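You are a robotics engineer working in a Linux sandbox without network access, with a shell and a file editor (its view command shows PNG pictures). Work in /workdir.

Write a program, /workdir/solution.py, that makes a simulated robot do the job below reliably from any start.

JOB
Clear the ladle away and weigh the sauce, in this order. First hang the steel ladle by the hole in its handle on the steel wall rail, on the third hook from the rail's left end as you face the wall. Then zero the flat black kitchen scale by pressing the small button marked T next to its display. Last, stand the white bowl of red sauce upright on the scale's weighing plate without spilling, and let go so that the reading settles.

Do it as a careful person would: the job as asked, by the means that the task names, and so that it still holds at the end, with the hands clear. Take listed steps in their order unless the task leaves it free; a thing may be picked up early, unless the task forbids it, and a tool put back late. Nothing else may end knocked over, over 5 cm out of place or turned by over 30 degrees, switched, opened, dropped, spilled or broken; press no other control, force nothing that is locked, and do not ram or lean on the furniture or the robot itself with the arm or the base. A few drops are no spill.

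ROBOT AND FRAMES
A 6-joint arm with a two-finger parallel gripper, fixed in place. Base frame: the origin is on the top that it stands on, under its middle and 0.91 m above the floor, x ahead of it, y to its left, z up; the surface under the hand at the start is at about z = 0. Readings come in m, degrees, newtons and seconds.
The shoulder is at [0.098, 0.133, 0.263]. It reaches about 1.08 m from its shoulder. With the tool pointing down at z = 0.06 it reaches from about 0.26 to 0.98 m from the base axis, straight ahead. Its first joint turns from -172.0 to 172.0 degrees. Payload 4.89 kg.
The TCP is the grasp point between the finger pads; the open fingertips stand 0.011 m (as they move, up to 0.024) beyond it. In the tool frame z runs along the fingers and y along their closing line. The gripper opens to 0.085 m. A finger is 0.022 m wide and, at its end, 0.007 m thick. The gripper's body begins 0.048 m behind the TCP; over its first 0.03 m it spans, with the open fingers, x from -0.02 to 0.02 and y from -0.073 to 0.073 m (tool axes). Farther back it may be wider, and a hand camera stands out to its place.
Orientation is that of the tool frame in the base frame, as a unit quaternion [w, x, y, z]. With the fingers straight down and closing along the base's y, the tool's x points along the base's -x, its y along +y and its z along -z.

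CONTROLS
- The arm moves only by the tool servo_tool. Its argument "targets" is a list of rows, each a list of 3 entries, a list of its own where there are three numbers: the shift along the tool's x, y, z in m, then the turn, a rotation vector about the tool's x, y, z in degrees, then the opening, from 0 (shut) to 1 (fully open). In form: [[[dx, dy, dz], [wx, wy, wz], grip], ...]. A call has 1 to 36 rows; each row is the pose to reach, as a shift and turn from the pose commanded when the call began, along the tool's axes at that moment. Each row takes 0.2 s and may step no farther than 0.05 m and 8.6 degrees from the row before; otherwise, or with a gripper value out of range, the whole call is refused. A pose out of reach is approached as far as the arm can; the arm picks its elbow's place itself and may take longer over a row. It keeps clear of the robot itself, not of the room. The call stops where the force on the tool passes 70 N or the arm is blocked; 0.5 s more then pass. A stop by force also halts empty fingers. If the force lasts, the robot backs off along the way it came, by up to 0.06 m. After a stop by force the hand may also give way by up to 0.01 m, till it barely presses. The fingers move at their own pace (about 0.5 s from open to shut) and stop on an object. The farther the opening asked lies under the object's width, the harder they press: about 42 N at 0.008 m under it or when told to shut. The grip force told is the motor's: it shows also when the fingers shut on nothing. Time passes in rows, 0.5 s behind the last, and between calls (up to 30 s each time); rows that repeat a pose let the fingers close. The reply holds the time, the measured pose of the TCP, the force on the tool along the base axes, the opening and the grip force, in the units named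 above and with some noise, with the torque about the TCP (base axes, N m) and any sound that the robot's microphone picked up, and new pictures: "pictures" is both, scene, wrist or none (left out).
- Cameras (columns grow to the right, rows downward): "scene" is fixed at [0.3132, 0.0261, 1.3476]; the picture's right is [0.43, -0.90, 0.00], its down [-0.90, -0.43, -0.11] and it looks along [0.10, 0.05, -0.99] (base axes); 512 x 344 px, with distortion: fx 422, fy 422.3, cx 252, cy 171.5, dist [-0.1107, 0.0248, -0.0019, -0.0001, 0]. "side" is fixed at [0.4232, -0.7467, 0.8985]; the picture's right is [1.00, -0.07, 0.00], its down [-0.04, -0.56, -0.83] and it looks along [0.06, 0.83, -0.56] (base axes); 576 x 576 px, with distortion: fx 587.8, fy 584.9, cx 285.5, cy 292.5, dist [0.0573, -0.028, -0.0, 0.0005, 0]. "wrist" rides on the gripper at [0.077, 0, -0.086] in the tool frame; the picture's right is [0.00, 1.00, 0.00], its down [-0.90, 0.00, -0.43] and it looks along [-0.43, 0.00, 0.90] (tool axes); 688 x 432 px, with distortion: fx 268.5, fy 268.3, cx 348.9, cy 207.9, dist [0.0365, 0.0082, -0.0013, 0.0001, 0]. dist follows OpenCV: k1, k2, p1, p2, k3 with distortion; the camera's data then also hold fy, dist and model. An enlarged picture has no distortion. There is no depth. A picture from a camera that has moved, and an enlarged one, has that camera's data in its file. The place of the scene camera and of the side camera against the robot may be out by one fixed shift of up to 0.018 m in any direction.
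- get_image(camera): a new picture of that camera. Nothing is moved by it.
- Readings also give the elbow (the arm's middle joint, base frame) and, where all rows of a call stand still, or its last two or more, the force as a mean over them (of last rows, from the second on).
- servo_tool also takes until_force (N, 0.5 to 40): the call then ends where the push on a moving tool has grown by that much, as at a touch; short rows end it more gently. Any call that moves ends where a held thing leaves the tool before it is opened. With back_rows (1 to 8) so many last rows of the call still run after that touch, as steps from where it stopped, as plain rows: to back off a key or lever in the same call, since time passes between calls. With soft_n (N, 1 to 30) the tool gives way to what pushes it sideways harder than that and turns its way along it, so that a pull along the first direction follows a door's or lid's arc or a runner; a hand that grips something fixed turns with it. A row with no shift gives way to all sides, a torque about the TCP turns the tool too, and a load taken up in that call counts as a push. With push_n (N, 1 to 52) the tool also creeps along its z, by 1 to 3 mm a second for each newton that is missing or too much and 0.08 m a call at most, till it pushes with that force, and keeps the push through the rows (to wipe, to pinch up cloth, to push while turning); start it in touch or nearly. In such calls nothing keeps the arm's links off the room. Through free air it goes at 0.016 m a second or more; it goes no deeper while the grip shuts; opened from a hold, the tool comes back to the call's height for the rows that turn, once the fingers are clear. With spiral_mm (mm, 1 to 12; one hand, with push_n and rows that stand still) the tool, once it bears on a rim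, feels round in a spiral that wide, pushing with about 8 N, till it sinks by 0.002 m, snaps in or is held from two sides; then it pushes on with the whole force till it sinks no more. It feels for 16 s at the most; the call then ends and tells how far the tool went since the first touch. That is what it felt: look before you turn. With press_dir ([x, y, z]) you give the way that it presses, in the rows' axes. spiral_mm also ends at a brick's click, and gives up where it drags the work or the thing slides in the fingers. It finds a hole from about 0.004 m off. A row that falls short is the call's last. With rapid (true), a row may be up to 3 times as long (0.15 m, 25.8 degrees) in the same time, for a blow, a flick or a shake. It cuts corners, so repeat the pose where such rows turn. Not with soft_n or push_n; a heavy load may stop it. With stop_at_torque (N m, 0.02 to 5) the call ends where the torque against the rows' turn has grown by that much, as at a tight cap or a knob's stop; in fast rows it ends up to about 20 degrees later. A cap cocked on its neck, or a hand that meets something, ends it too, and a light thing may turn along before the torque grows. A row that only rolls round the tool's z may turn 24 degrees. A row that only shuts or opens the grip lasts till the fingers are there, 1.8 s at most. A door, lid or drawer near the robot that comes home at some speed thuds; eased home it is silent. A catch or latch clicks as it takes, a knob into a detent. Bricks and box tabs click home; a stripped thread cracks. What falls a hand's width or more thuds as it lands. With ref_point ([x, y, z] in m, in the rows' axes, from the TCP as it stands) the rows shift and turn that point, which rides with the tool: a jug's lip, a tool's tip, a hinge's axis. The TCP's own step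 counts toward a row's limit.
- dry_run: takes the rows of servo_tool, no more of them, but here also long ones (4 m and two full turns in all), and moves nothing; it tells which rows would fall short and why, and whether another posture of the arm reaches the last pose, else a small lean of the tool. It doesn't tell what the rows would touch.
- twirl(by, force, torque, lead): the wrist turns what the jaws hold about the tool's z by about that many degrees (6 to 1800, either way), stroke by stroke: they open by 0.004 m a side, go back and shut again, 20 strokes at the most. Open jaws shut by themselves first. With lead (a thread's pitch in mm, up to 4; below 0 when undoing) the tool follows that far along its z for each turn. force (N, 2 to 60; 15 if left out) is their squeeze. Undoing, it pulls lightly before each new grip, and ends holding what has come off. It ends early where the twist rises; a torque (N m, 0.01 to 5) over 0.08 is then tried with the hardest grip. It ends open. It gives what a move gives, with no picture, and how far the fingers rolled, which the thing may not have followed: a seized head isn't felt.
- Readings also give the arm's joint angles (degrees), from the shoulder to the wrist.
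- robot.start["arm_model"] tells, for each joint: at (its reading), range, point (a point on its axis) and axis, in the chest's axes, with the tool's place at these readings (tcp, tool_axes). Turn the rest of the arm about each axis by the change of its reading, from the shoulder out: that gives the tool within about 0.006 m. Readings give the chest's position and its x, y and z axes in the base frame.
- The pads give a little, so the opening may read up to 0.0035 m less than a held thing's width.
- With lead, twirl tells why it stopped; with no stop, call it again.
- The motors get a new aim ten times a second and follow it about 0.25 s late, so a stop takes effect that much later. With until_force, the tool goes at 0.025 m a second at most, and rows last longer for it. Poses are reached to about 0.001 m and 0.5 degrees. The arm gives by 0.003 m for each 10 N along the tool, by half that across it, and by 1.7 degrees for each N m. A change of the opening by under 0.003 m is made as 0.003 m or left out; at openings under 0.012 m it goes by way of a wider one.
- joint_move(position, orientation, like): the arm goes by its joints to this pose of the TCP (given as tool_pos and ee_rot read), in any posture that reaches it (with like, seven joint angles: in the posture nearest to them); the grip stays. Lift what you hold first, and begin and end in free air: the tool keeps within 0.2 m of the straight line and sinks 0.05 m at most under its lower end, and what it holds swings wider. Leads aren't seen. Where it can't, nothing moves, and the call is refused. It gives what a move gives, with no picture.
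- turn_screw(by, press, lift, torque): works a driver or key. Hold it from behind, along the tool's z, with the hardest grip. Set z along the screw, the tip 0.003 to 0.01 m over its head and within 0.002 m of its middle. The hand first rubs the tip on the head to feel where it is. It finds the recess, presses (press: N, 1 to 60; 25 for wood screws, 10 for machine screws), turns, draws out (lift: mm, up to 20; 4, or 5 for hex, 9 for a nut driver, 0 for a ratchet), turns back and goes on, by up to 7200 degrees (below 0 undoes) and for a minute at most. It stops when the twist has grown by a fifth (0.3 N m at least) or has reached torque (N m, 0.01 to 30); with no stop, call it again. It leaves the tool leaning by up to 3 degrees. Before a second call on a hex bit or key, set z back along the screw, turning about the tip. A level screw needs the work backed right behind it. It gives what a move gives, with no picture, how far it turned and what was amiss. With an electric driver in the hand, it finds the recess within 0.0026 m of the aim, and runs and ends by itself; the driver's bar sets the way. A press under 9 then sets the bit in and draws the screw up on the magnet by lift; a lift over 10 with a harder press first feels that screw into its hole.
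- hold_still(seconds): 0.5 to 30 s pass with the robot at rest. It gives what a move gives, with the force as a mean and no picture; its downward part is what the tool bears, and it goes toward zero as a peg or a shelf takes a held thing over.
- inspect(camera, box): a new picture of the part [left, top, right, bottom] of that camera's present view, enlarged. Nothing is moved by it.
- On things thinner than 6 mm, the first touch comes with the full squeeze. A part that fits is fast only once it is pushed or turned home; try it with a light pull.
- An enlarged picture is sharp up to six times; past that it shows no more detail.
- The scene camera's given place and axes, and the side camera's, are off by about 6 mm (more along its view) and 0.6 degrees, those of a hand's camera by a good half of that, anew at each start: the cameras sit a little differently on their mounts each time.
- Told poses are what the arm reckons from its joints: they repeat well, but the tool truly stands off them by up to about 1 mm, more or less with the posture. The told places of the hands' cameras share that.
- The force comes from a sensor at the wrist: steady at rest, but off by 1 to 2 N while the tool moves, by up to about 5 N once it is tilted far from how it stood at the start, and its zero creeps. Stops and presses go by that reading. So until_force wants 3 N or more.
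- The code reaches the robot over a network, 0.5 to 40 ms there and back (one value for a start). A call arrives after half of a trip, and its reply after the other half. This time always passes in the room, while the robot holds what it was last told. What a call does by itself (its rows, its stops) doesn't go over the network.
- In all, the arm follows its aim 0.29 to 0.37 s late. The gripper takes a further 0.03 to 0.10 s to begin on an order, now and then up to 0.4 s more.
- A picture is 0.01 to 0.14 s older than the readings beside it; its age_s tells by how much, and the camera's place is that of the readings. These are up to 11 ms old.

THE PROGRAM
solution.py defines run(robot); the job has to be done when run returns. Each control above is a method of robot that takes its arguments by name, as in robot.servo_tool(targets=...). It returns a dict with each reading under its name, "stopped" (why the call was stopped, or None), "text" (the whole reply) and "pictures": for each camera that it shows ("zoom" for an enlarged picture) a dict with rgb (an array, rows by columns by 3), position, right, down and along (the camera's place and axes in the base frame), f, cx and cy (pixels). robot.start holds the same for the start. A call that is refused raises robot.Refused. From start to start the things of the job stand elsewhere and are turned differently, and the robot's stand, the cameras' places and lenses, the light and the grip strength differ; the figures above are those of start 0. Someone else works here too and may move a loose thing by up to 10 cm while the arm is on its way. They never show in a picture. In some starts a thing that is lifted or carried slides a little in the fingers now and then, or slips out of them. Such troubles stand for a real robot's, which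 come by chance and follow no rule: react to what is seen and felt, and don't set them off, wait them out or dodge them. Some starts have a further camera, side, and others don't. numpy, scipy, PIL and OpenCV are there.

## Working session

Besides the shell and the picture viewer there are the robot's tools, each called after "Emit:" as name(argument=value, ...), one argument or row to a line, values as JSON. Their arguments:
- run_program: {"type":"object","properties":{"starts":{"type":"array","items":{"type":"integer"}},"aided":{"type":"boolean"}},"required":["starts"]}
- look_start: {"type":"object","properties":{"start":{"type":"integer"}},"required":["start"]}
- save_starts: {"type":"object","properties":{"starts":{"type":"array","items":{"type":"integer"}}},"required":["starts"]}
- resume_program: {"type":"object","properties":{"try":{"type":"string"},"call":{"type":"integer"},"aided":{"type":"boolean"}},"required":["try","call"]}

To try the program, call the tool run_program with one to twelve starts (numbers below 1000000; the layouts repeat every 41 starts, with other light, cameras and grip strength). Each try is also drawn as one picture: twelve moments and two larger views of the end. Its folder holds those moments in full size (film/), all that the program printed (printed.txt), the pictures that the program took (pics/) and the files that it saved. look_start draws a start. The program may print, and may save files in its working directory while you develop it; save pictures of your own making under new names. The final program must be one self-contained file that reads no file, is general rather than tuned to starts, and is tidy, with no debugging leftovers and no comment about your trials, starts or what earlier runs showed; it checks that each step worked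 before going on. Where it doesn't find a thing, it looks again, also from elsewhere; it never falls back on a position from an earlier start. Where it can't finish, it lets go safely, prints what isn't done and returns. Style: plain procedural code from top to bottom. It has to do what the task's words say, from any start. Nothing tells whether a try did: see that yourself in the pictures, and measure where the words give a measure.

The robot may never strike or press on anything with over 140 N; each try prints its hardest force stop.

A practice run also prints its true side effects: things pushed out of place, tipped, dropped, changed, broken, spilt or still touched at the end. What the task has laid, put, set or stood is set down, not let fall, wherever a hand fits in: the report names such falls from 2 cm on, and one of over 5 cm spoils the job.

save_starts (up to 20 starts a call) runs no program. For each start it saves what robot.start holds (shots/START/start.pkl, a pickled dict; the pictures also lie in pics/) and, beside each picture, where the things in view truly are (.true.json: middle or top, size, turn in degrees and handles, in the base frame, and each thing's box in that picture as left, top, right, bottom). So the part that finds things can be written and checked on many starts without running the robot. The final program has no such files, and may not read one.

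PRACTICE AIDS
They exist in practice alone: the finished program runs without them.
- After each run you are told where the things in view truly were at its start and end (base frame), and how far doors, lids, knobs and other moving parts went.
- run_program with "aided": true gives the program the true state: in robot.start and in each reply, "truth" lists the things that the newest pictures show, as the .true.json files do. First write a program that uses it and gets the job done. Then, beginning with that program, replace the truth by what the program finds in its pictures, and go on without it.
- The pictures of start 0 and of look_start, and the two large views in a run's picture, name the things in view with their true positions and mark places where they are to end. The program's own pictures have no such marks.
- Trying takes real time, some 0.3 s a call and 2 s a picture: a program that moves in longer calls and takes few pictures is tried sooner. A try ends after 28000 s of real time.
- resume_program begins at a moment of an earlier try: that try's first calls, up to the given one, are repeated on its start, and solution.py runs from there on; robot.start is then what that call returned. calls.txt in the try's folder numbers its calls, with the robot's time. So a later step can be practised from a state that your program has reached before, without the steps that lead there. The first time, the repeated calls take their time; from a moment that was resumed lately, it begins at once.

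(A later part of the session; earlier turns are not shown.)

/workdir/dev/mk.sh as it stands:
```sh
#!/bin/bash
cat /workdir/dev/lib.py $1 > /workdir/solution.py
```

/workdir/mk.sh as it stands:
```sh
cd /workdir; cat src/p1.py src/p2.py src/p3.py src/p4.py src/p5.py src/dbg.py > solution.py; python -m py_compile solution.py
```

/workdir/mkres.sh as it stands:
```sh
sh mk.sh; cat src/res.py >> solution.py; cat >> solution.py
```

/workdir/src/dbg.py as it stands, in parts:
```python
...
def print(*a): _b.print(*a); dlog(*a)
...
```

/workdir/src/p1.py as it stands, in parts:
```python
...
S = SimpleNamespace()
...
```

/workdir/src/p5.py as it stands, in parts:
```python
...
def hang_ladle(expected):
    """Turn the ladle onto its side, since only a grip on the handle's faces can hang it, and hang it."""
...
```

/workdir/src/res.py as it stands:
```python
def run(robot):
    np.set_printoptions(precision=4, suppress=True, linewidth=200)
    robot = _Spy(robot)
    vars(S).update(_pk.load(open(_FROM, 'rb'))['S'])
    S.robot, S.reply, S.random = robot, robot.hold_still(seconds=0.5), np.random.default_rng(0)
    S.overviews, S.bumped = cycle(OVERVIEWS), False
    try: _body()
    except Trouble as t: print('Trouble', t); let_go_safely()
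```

Emit:
resume_program(
  try="038_start121",
  call=73,
  aided=true,
)

```text
start 121: the program ran to its end; ended at 201 s after 21 calls; force stops 0; side effects: none; picture: runs/039_start121/film.png
truly, at the start (base frame, m): sauce ladle middle [0.483, 0.005, 0.03], turned 119.0 degrees; third utensil rail hook top [0.4, 0.289, 0.515], turned 0.0 degrees; kitchen scale tare button middle [0.755, -0.186, 0.019], slid to -0.0 (shut 0.0, open 0.002); small bowl middle [0.304, -0.062, 0.034], turned 78.0 degrees; kitchen scale pan top [0.7, -0.082, 0.018], turned 0.0 degrees; left wall cupboard door middle [0.65, 0.027, 0.969], turned to 0.0 degrees (shut 0.0, open 108.0)
truly, at the end (base frame, m): sauce ladle middle [0.391, 0.292, 0.42], turned 22.0 degrees; third utensil rail hook top [0.4, 0.289, 0.515], turned 0.0 degrees; kitchen scale tare button middle [0.755, -0.186, 0.019], slid to -0.0 (shut 0.0, open 0.002); small bowl middle [0.7, -0.083, 0.052], turned 108.0 degrees; kitchen scale pan top [0.7, -0.082, 0.018], turned 0.0 degrees; kitchen scale middle [0.7, -0.1, 0.009], turned 0.0 degrees; blender speed dial middle [0.8, 0.115, 0.085], turned to 0.0 degrees (shut 0.0, open 120.0); blender jug middle [0.825, 0.208, 0.253], turned 0.0 degrees; blender drive middle [0.8, 0.208, 0.147], turned to -0.0 degrees (shut 0.0, open 180.0); blender lid middle [0.8, 0.208, 0.362], turned 0.0 degrees; blender middle [0.8, 0.208, 0.075], turned 0.0 degrees; stand mixer beater middle [1.11, -0.002, 0.131], turned to 0.0 degrees (shut 0.0, open 180.0); stand mixer head middle [1.11, 0.079, 0.286], turned to 0.0 degrees (shut 0.0, open 50.0); mixer bowl middle [1.128, -0.002, 0.116], turned 0.0 degrees; kitchen unit cupboard drawer middle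 [0.937, -0.025, -0.132], slid to 0.0 (shut 0.0, open 0.475)
truly, parts that move: kitchen scale tare button slides from 0 (shut) to 2 (open) mm: -0 at the start, -0 to 1.8 on the way, -0 at the end; left wall cupboard door turns from 0 (shut) to 108 (open) degrees: 0 at the start, 0 to 0 on the way, 0 at the end; top kitchen unit drawer slides from 0 (shut) to 475 (open) mm: 0 at the start, 0 to 0 on the way, 0 at the end; blender speed dial turns from 0 (shut) to 120 (open) degrees: 0 at the start, 0 to 0 on the way, 0 at the end; blender drive turns from 0 (shut) to 180 (open) degrees: -0 at the start, -0 to -0 on the way, -0 at the end; second kitchen unit drawer slides from 0 (shut) to 475 (open) mm: 0 at the start, 0 to 0 on the way, 0 at the end; stand mixer head turns from 0 (shut) to 50 (open) degrees: 0 at the start, 0 to 0 on the way, 0 at the end; kitchen unit cupboard drawer slides from 0 (shut) to 475 (open) mm: 0 at the start, 0 to 0 on the way, 0 at the end
done
```

```bash
cd /workdir; cut -c1-190 runs/039*/log.txt; sh mkres.sh <<'E'
_FROM='/workdir/runs/038_start112/v13.pkl'
def _body():
    S.grip=1.0; S.load=[]
    hang_ladle(np.array([0.1309,0.2538,-87.5205,-166.0576])); print('hung')
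E
```

```text
  hold_ t=154 [ 0.697 -0.105  0.205] [-21  27   0  93 120  90  69] w 0.0846 F [-0.3, -0.1, 0.1]  
  servo t=156 [ 0.697 -0.105  0.205] [-21  27   0  93 120  90  69] w 0.0335 F [-0.4, -0.2, 0.0]  
  servo t=159 [0.337 0.026 0.132] [ -8  -6   0 150 140 106  13] w 0.0335 F [0.9, 0.9, -0.6]  
  pic 1 carry_bowl>take_bowl>counter_picture
bowl again [-0.0011  0.0005  0.    ] 0.6070945985029103
  servo t=163 [0.328 0.006 0.065] [-13  10   0 156 164 107   8] w 0.0335 F [0.6, 0.7, -0.3]  
  servo t=165 [0.328 0.006 0.065] [-13  10   0 156 164 107   8] w 0.0109 F [-0.4, 1.5, -0.4]  
  servo t=166 [0.329 0.006 0.085] [-12   4   0 155 157 107   8] w 0.0105 F [0.3, 0.9, -5.0]  
  servo t=171 [0.422 0.003 0.085] [ -9  14   0 142 155 107   3] w 0.0035 F [0.4, 0.8, -4.9] stopped in row 11: the force on the tool changed by as much as was asked; the commanded pose now l
  hold_ t=172 [0.422 0.003 0.085] [ -9  14   0 142 155 107   3] w 0.0035 F [0.3, 0.9, -5.0]  
  servo t=174 [0.414 0.002 0.096] [-10  10   0 143 152 107   2] w 0.0035 F [0.7, 0.6, -5.2]  
  servo t=186 [ 0.688 -0.011  0.12 ] [ -7  33   0 103 140 106 -16] w 0.0035 F [0.3, 0.5, -5.0]  
  hold_ t=187 [ 0.688 -0.011  0.12 ] [ -7  33   0 103 140 106 -16] w 0.0035 F [0.2, 0.6, -4.7]  
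  pic 2 _body>carry_bowl>counter_picture
scale under bowl [-0.0005  0.0013 -0.6469] 0.21949655183193262
  hold_ t=188 [ 0.688 -0.011  0.12 ] [ -7  33   0 103 140 106 -16] w 0.0035 F [0.3, 0.7, -5.0]  
  servo t=191 [ 0.689 -0.011  0.096] [ -7  35   0 103 143 107 -16] w 0.0031 F [0.2, 0.3, -4.2] stopped in row 9: the force on the tool changed by as much as was asked; the commanded pose now
  servo t=192 [ 0.688 -0.011  0.096] [ -7  35   0 103 143 106 -16] w 0.007 F [0.3, 0.4, -0.8]  
  servo t=193 [ 0.688 -0.011  0.096] [ -7  35   0 103 143 106 -16] w 0.0339 F [0.2, 0.6, -0.8]  
  servo t=196 [0.684 0.015 0.182] [ -5  27   0 100 131 107 -14] w 0.0339 F [0.9, 0.3, -0.9]  
  servo t=197 [0.684 0.015 0.182] [ -5  27   0 100 131 107 -14] w 0.085 F [0.7, 0.6, -0.9]  
  servo t=201 [ 0.719 -0.068  0.237] [-18  27   0  88 114  90  72] w 0.085 F [0.3, 0.5, 0.0]  
  pic 3 find_bowl>look_at>counter_picture
scale under bowl [-0.0001 -0.0003 -0.1202] 0.39838638868231024
bowl [ 0.7004 -0.0839  0.018 ] [ 0.6997 -0.0823 -0.2356]
done
```

Emit:
resume_program(
  try="038_start112",
  call=53,
  aided=true,
)

```text
start 112: the program ran to its end; ended at 217 s after 49 calls; force stops 0; side effects: none; picture: runs/040_start112/film.png
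truly, at the start (base frame, m): sauce ladle middle [0.583, 0.118, 0.03], turned 142.0 degrees; third utensil rail hook top [0.4, 0.339, 0.515], turned 0.0 degrees; kitchen scale tare button middle [0.805, -0.216, 0.019], slid to -0.0 (shut 0.0, open 0.002); small bowl middle [0.45, -0.136, 0.034], turned -156.0 degrees; kitchen scale pan top [0.75, -0.112, 0.018], turned 0.0 degrees; left wall cupboard door middle [0.65, 0.077, 0.969], turned to 0.0 degrees (shut 0.0, open 108.0)
truly, at the end (base frame, m): sauce ladle middle [0.409, 0.345, 0.42], turned 136.0 degrees; third utensil rail hook top [0.4, 0.339, 0.515], turned 0.0 degrees; kitchen scale tare button middle [0.805, -0.216, 0.019], slid to -0.0 (shut 0.0, open 0.002); small bowl middle [0.45, -0.136, 0.034], turned -156.0 degrees; kitchen scale pan top [0.75, -0.112, 0.018], turned 0.0 degrees; blender lid middle [0.8, 0.258, 0.362], turned 0.0 degrees
truly, parts that move: kitchen scale tare button slides from 0 (shut) to 2 (open) mm: -0 at the start, -0 to -0 on the way, -0 at the end; left wall cupboard door turns from 0 (shut) to 108 (open) degrees: 0 at the start, 0 to 0 on the way, 0 at the end; top kitchen unit drawer slides from 0 (shut) to 475 (open) mm: 0 at the start, 0 to 0 on the way, 0 at the end; blender speed dial turns from 0 (shut) to 120 (open) degrees: 0 at the start, 0 to 0 on the way, 0 at the end; blender drive turns from 0 (shut) to 180 (open) degrees: -0 at the start, -0 to -0 on the way, -0 at the end; kitchen unit cupboard drawer slides from 0 (shut) to 475 (open) mm: 0 at the start, 0 to 0 on the way, 0 at the end; second kitchen unit drawer slides from 0 (shut) to 475 (open) mm: 0 at the start, 0 to 0 on the way, 0 at the end; spray bottle trigger turns from 0 (shut)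 to 20 (open) degrees: -0 at the start, -0 to -0 on the way, -0 at the end
hung
```

```bash
cd /workdir; cut -c1-170 runs/040*/log.txt | grep -v "  hold_" | head -70
```

```text
  servo t=124 [0.204 0.187 0.181] [ -2 -24   0 147  96  76  83] w 0.0851 F [-1.0, -0.1, 0.3]  
  servo t=126 [0.181 0.19  0.202] [  8 -39   0 150  98  81 124] w 0.0851 F [0.1, -0.5, -0.1]  
  pic 1 find_ladle>look_at>counter_picture
ladle [   0.1302    0.2541  -87.3704 -163.9903] 0.5127258310431619
grip room False 2.3361138285906552e-05 -1 456 -40.0
  servo t=131 [0.181 0.19  0.202] [  8 -39   0 150  98  81 124] w 0.0405 F [0.1, -0.4, 0.0]  
  servo t=134 [0.258 0.214 0.268] [-12 -18   0 135  74  61  75] w 0.0405 F [-1.7, 1.3, 0.1]  
  servo t=138 [0.413 0.226 0.295] [-28  22   0 134  10  15 -30] w 0.0405 F [-1.0, 2.4, 0.2]  
  joint t=139 [0.475 0.192 0.19 ] [-29  22   0 134  11 -15 -30] w 0.0405 F [0.5, 2.0, -0.2]  
  servo t=141 [0.425 0.167 0.111] [-36  40   0 133 -18 -28 -78] w 0.0405 F [1.4, 2.3, -0.3]  
  servo t=143 [0.302 0.178 0.078] [-33  43   0 136 -35 -52 -90] w 0.0405 F [-0.1, 1.7, -0.5]  
  servo t=145 [0.174 0.192 0.07 ] [ -29   57    0  139  -39  -68 -116] w 0.0405 F [-1.3, 1.2, 0.5]  
  servo t=148 [0.144 0.234 0.037] [ -20   64    0  139  -29  -62 -109] w 0.0405 F [-1.9, 1.0, 0.3]  
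  servo t=150 [0.143 0.234 0.039] [ -20   63    0  140  -29  -62 -108] w 0.0071 F [-3.5, 1.7, 6.5]  
  servo t=152 [0.145 0.233 0.078] [ -20   56    0  142  -34  -62 -110] w 0.0039 F [-1.5, 1.0, -0.8]  
  servo t=157 [0.357 0.079 0.141] [ -53   27    0  139  -42  -51 -106] w 0.0039 F [0.6, 2.3, -1.7]  
  servo t=160 [0.492 0.127 0.161] [-38  21   0 146  55 -15 -28] w 0.0039 F [1.1, 1.5, -1.9]  
  joint t=161 [0.401 0.199 0.208] [-38  21   0 146  55  15 -27] w 0.0039 F [-0.2, 2.6, -1.4]  
  servo t=165 [0.378 0.178 0.085] [-25  15   0 154 148  48  47] w 0.0039 F [-0.2, 2.4, -0.6]  
  servo t=169 [0.378 0.177 0.037] [-25  30   0 154 162  48  46] w 0.0039 F [0.4, 0.8, 0.4] stopped in row 5: the force on the tool changed by as much as was asked; the co
  servo t=170 [0.378 0.178 0.037] [-25  30   0 154 162  48  46] w 0.04 F [0.5, 1.2, -0.2]  
  servo t=172 [0.376 0.127 0.086] [-34  12   0 153 136  52  35] w 0.04 F [-0.4, 2.7, -0.4]  
  servo t=174 [0.376 0.127 0.086] [-34  12   0 153 136  52  35] w 0.0851 F [-0.2, 2.4, -0.6]  
  servo t=176 [0.376 0.15  0.172] [  3  -8   0 142 134  90  93] w 0.0851 F [0.2, -0.2, -0.4]  
  pic 2 find_ladle>look_at>counter_picture
ladle [  0.3734   0.1933 -75.9906 -54.3057] 0.48128985073978214
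grip room True 0.02237013095443753 1 1 0
  servo t=181 [0.376 0.15  0.172] [  3  -8   0 142 134  90  93] w 0.0396 F [0.1, -0.4, -0.3]  
  servo t=183 [0.37  0.208 0.088] [ 21  13   0 141 152 102  97] w 0.0396 F [0.1, -1.3, 0.0]  
  servo t=186 [0.372 0.196 0.028] [ 19  25   0 143 166 102  95] w 0.0396 F [-0.1, -0.5, 0.6]  
  servo t=188 [0.372 0.196 0.028] [ 19  25   0 143 166 102  95] w 0.0037 F [0.2, -0.1, 0.5]  
  servo t=190 [0.372 0.195 0.078] [ 19  14   0 142 155 102  95] w 0.0037 F [-0.3, -0.8, -1.5]  
  pic 3 _body>hang_ladle
curl [ 0.0568 -0.0136  0.0046  9.6568 12.1018] 0.7194996702099103 [-0.0535 -0.0942 -0.4523]
  servo t=192 [0.372 0.195 0.128] [ 19   5   0 140 143 102  95] w 0.0037 F [0.3, -0.7, -0.4]  
hang room 0.013369782223535583 1 0
  servo t=196 [0.401 0.251 0.484] [-20 -14   0 113  32  24  34] w 0.0037 F [-1.4, 3.1, -0.8]  
hang room 0.013369782223535583 1 0
  servo t=198 [0.402 0.281 0.485] [-15 -15   0 114  38  20  40] w 0.0037 F [-0.7, 1.8, -1.5]  
  pic 4 _body>hang_ladle>bring_to_hook
hook [ 0.0008 -0.0006  0.0012] 0.39099649943168907
curl [ 0.0574 -0.0128  0.0032 10.4582 11.5768] 0.5989248540853882 [ 0.0003 -0.0451  0.0275]
  servo t=203 [0.402 0.326 0.484] [ -8 -16   0 117  54  14  55] w 0.0037 F [-0.9, 0.5, -0.3]  
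  pic 5 _body>hang_ladle>bring_to_hook
hook [-0.      0.0001  0.001 ] 0.3713047174709845
curl [ 0.0569 -0.0135  0.0059  9.2328 12.2375] 0.677450395936055 [-0.0005  0.0022  0.026 ]
  servo t=206 [0.402 0.324 0.462] [ -8 -15   0 120  57  14  54] w 0.0037 F [-1.2, 1.5, 2.5]  
  pic 6 _body>hang_ladle>bring_to_hook
hook [ 0.      0.0003 -0.0007] 0.22220690226353126
curl [ 0.0574 -0.0134  0.0058  7.1731 12.1589] 0.5851903143895463 [-0.0002  0.0001  0.0038]
  servo t=210 [0.402 0.324 0.461] [ -8 -15   0 120  58  14  54] w 0.034 F [-0.9, 1.7, 0.9]  
  servo t=211 [0.404 0.255 0.473] [-20 -14   0 114  35  24  34] w 0.034 F [-1.0, 2.9, -0.6]  
  servo t=213 [0.404 0.255 0.473] [-20 -14   0 114  35  24  34] w 0.0851 F [-0.9, 2.7, -0.4]  
  servo t=215 [0.4   0.139 0.435] [-39  -4   0 117  23  39   0] w 0.0851 F [-0.7, 2.6, 0.4]  
  pic 7 _body>hang_ladle>ladle_hangs
hangs [-2.5245  3.3162  4.8303  0.0023 -0.0003  0.0011] 0.596560695758356
hung
```

```bash
cd /workdir; for s in 149 17 130 38; do echo == $s; grep "^ladle\|^grip\|^curl\|left the tool\|^hang room\|^rake\|^hangs" runs/038_start$s/log.txt | cut -c1-118 | sed 's/\(0\.[0-9][0-9][0-9]\)[0-9]\{8,\}/\1/g; s/  */ /g'; done
```

```text
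== 149
ladle [ 0.3489 0.1598 -64.6991 -0.9618] 0.613
grip room False 0.028 1 0
ladle [ 0.328 0.1493 -87.8347 -41.9683] 0.532
grip room True 0.015 1 1
curl [ 0.0548 -0.0143 0.0045 10.9068 12.8059] 0.717 [-0.0394 -0.0809 -0.4537]
hang room 0.008 1 4
 servo t=74 [0.296 0.206 0.389] [-38 -13 0 135 25 44 4] w 0.0 F [-1.8, 4.8, 11.2] stopped in row 22: the held t
ladle [ 0.2144 0.2572 -109.6833 37.9473] 0.543
ladle [ 0.2128 0.2602 -109.1025 40.422 ] 0.588
grip room False 0.014 -1 192
ladle [ 0.2897 0.1444 -133.6559 61.7385] 0.532
grip room True 0.030 1 0
curl [ 0.056 0.0128 -0.0067 18.4157 12.2494] 0.614 [-0.0101 -0.1061 -0.4505]
hang room 0.012 -1 0
hang room 0.012 -1 0
ladle [ 0.6033 0.3338 -163.312 -114.5378] 0.356
ladle far [ 0.6007 0.2484 169.8922 -178.6575] 0.411
ladle [ 0.6049 0.2492 153.104 -61.281 ] 0.575
grip room False 0.007 1 183
ladle [ 0.5352 0.1559 156.1769 -44.4715] 0.595
grip room True 0.024 1 1
 servo t=278 [0.538 0.154 0.079] [ 1 26 0 116 131 85 -156] w 0.0 F [0.5, 0.2, -0.1] stopped in row 7: the 
ladle [ 0.556 0.1928 162.5495 54.2136] 0.610
ladle [ 0.5554 0.1921 160.6396 54.6515] 0.529
grip room False 0.023 1 3
ladle [ 0.5245 0.1425 140.8679 60.9388] 0.530
grip room True 0.034 1 0
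curl [ 0.0569 0.0118 -0.0093 24.779 11.0116] 0.543 [ 0.2136 -0.1912 -0.4484]
hang room 0.011 -1 4
 servo t=350 [0.349 0.199 0.486] [ -35 -6 0 126 246 -36 -161] w 0.0 F [-1.3, 4.7, 10.1] stopped in row 6: the
ladle [ 0.4257 0.2021 -128.7128 48.2711] 0.402
ladle [ 0.4186 0.1934 -126.9076 47.9929] 0.548
grip room True 0.024 1 1
curl [ 0.0569 0.0126 0.0052 9.4402 11.7174] 0.698 [ 0.1125 -0.0536 -0.455 ]
hang room 0.017 -1 -8
hang room 0.017 -1 -8
curl [ 0.0531 0.0134 -0.005 21.9418 12.7298] 0.594 [-0.0004 -0.0559 0.0265]
hang room 0.010 -1 0
curl [ 0.0534 0.0133 -0.0051 21.3098 12.4958] 0.588 [-0.0007 -0.0454 0.0278]
curl [ 0.0481 0.012 0.0041 9.209 11.1894] 0.294 [ 0.0006 -0.0007 0.0196]
hang room 0.013 -1 0
curl [ 0.0503 0.0109 0.0039 11.7919 10.2867] 0.312 [-0.0014 -0.0372 0.0199]
 servo t=451 [0.542 0.113 0.13 ] [ -4 16 0 124 140 86 79] w 0.0 F [0.5, 0.2, 0.3] stopped in row 5: the held thi
ladle [ 0.5677 0.148 -76.3095 56.0184] 0.520
ladle [ 0.5675 0.1474 -76.1532 58.1075] 0.520
grip room True 0.018 1 1
curl [ 0.0552 0.0133 0.006 9.9482 12.0427] 0.658 [ 0.2155 -0.0811 -0.4546]
hang room 0.017 -1 -8
hang room 0.017 -1 -8
curl [ 0.0559 0.0132 -0.0074 20.6836 12.4696] 0.630 [-0.0018 -0.0578 0.0314]
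hang room 0.013 -1 0
curl [ 0.0559 0.013 -0.0066 20.8555 12.328 ] 0.625 [ 0.0014 -0.0443 0.027 ]
curl [ 0.0551 0.0135 -0.0054 19.139 12.4237] 0.630 [0.0006 0.0003 0.0264]
curl [ 0.0548 0.0133 -0.0052 15.3787 12.0303] 0.467 [-0.0003 -0. 0.0051]
hangs [189.8631 0.756 3.5656 -0.0045 -0.0003 0.0032] 0.516
== 17
ladle [ 0.4727 0.1223 48.1853 1.8389] 0.642
grip room False 0.046 1 0
ladle far [ 0.4519 0.0623 49.3634 -0.7635] 0.593
ladle [ 0.4516 0.0642 49.6365 -6.1308] 0.635
grip room False 0.032 1 0
ladle [ 0.4539 0.08 1.4821 -37.4885] 0.562
grip room True 0.020 1 0
curl [ 0.0542 -0.0122 -0.0039 20.7633 11.4883] 0.529 [-0.0031 -0.2729 -0.4505]
hang room -0.000 1 8
ladle [ 0.4988 0.1105 -2.4814 -60.9009] 0.527
grip room True 0.046 1 0
curl [ 0.0544 -0.0123 -0.0018 18.7718 11.8306] 0.584 [ 0.0408 -0.2387 -0.4521]
hang room 0.004 1 4
hang room 0.004 1 4
curl [ 0.0539 -0.0138 0.0004 17.0045 12.8248] 0.560 [-0.0022 -0.044 0.027 ]
curl [ 0.0546 -0.0131 -0.0006 17.7921 12.0565] 0.533 [ 0.0009 -0.0005 0.0272]
curl [ 0.0552 -0.0134 -0.0012 17.1074 12.7091] 0.418 [ 0.0004 -0.0007 0.0058]
hangs [-2.105 1.0791 4.5308 0.0024 0.0015 0.0029] 0.558
== 130
ladle [ 0.3991 0.119 85.6253 2.0147] 0.641
grip room False 0.029 1 0
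 servo t=46 [0.404 0.119 0.035] [ -3 24 0 132 133 90 -88] w 0.0 F [-0.9, 0.7, -0.6] stopped in row 9: the held th
ladle [ 0.3797 0.0284 105.1066 37.3447] 0.429
ladle [ 0.3782 0.0276 104.0639 39.4796] 0.561
grip room True 0.017 1 1
curl [ 0.054 0.0134 0.007 10.4688 12.113 ] 0.636 [-0.0225 -0.318 -0.4554]
hang room 0.013 1 0
 servo t=77 [0.368 0.175 0.338] [-27 -11 0 124 59 48 -31] w 0.0 F [-0.4, 2.6, 0.1] stopped in row 21: the held th
ladle [0.5411 0.1638 0.5417 6.6817] 0.266
ladle far [ 0.1965 0.2942 -169.4345 -30.9916] 0.379
ladle [ 0.2039 0.2953 7.7095 38.7875] 0.490
ladle [ 0.2062 0.2965 11.0447 25.02 ] 0.624
grip room False -0.016 1 57
rake 0.024 1 3 50 20 90 [0.0608 0.0538 0.0455 0.0384]
ladle [ 0.2076 0.2799 18.7602 37.3064] 0.563
grip room False -0.010 1 174
rake 0.027 1 3 50 20 90 [0.0815 0.0703 0.0572 0.0458]
ladle [ 0.2369 0.1911 48.0166 40.4535] 0.551
ladle [ 0.2365 0.191 47.033 37.571 ] 0.593
grip room False 0.009 1 114
ladle [ 0.4194 0.158 21.8093 62.9828] 0.572
grip room True 0.033 1 1
curl [ 0.0555 0.0126 0.0047 8.6625 11.7984] 0.590 [-0.0383 -0.1405 -0.4529]
hang room 0.016 1 0
hang room 0.016 1 0
curl [ 0.0528 0.0133 -0.0028 18.2074 12.1617] 0.591 [ 0.0017 -0.0523 0.0265]
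curl [ 0.0522 0.0137 -0.0022 16.7911 12.3613] 0.562 [0.0006 0.0006 0.0262]
curl [ 0.0527 0.0136 -0.0029 18.0275 12.9291] 0.433 [ 0.0002 -0.0006 0.0035]
hangs [188.3976 -1.0203 4.57 -0.0018 0.0008 0.0035] 0.575
== 38
ladle [ 0.3802 0.2986 -148.6896 3.3138] 0.664
grip room False 0.046 1 0
ladle far [ 0.3335 0.2354 -144.1559 -55.555 ] 0.594
ladle [ 0.3335 0.2351 -144.9223 -66.1274] 0.615
grip room True 0.046 1 0
curl [ 0.0555 -0.0131 -0.0005 18.0131 11.9579] 0.652 [ 0.0243 -0.1613 -0.4545]
hang room 0.006 1 4
 servo t=66 [0.341 0.343 0.45 ] [-56 -19 0 119 53 27 64] w 0.0 F [-1.9, 0.1, -3.6] stopped in row 4: the held th
ladle [ 0.3068 0.4197 -86.5778 -104.4747] 0.429
ladle [ 0.3048 0.4171 -86.7724 -125.8621] 0.432
grip room False 0.038 1 15
ladle [ 0.3595 0.2993 -82.5344 -59.8021] 0.469
grip room True 0.025 1 0
curl [ 0.0546 -0.0138 -0.0005 17.7178 12.2231] 0.680 [-0.01 -0.086 -0.4538]
hang room 0.006 1 4
hang room 0.006 1 4
curl [ 0.0554 -0.0138 -0.0012 17.6808 12.4697] 0.602 [ 0.0002 -0.045 0.0276]
curl [ 0.0552 -0.0134 -0.0015 17.5686 12.0957] 0.638 [ 0.0002 -0.0006 0.0268]
curl [ 0.0555 -0.0138 -0.0016 18.583 12.4474] 0.487 [-0.0003 -0.0006 0.0041]
hangs [-4.0076 1.5513 2.2804 0.0004 -0.0008 0.0029] 0.628
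```

```bash
cd /workdir && sh mk.sh && wc -l solution.py src/*.py && cat mk.sh && cat src/p1.py
```

```text
  1516 solution.py
    38 src/dbg.py
    15 src/e10.py
     9 src/e11.py
    34 src/e8.py
    10 src/e9.py
    70 src/p1.py
   306 src/p2.py
   284 src/p3.py
   191 src/p4.py
   627 src/p5.py
     8 src/res.py
  3108 total
cd /workdir; cat src/p1.py src/p2.py src/p3.py src/p4.py src/p5.py src/dbg.py > solution.py; python -m py_compile solution.py
"""Hang the ladle on the third hook, zero the scale, and stand the bowl of sauce on it.

Places are in metres along the room's axes: the base frame, turned so that x runs along
the wall to the right and y points into it. Angles are in degrees. Things are found by
fitting their outlines to the edges in the wrist camera's pictures.
"""
from itertools import cycle
from types import SimpleNamespace

import cv2
import numpy as np
from scipy.spatial.transform import Rotation

X, Y, Z = np.eye(3)

# The arm and its hand.
HUB = np.array([0.06, 0.0, 0.263])
UPPER_ARM, FOREARM, WRIST_OFFSET, WRIST_DROP, HAND_LENGTH = 0.425, 0.392, 0.134, 0.1, 0.242
JOINT_LOW = np.array([-170, -90, 8, -64, -165, -172])
JOINT_HIGH = np.array([170, 110, 157, 270, 165, 172])
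CAMERA = np.array([0.077, 0.0, -0.086])
FULL_OPENING = 0.085
FINGERTIP = 0.0245
STRAIGHT_WRIST = 10
# Past this angle of the first joint the arm leans over backwards; it can come round only upright, by these steps.
LEANING_BACK = 110
UPRIGHT_TURN = [(158, -8, 18, 190), (150, -2, 14, 190), (100, -2, 14, 190), (70, -5, 14, 190), (25, -5, 14, 190),
                (-20, -5, 14, 190), (-60, -2, 14, 190), (-100, 0, 14, 190), (-100, 2, 18, 150)]

# How far the tiles stand out from the wall.
TILES = 0.006

# What is known at present: the robot's last reply, the room, and the things found in it.
S = SimpleNamespace()


class Trouble(Exception):
    """A step that could not be done."""


# ---------------------------------------------------------------- geometry

def unit(v):
    return v / (np.linalg.norm(v, axis=-1, keepdims=True) + 1e-12)


def turn(axis, degrees):
    """Rotation matrices about one axis, for one angle or an array of them."""
    return Rotation.from_rotvec(np.radians(degrees)[..., None] * axis).as_matrix()


def heading(degrees):
    angle = np.radians(degrees)[..., None]
    return np.cos(angle) * X + np.sin(angle) * Y


def frame(z, x_hint):
    """The tool's axes, with the fingers along z and the camera on the side of x_hint."""
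    z = unit(z)
    x = unit(x_hint - z * (x_hint @ z))
    return np.column_stack([x, np.cross(z, x), z])


def flat_distance(a, b):
    return np.linalg.norm(a[..., :2] - b[..., :2], axis=-1)


def combinations(*choices):
    """Rows with one value from each of the choices, in every combination; the first row holds the first values."""
    return np.stack(np.meshgrid(*choices), -1).reshape(-1, len(choices))
```

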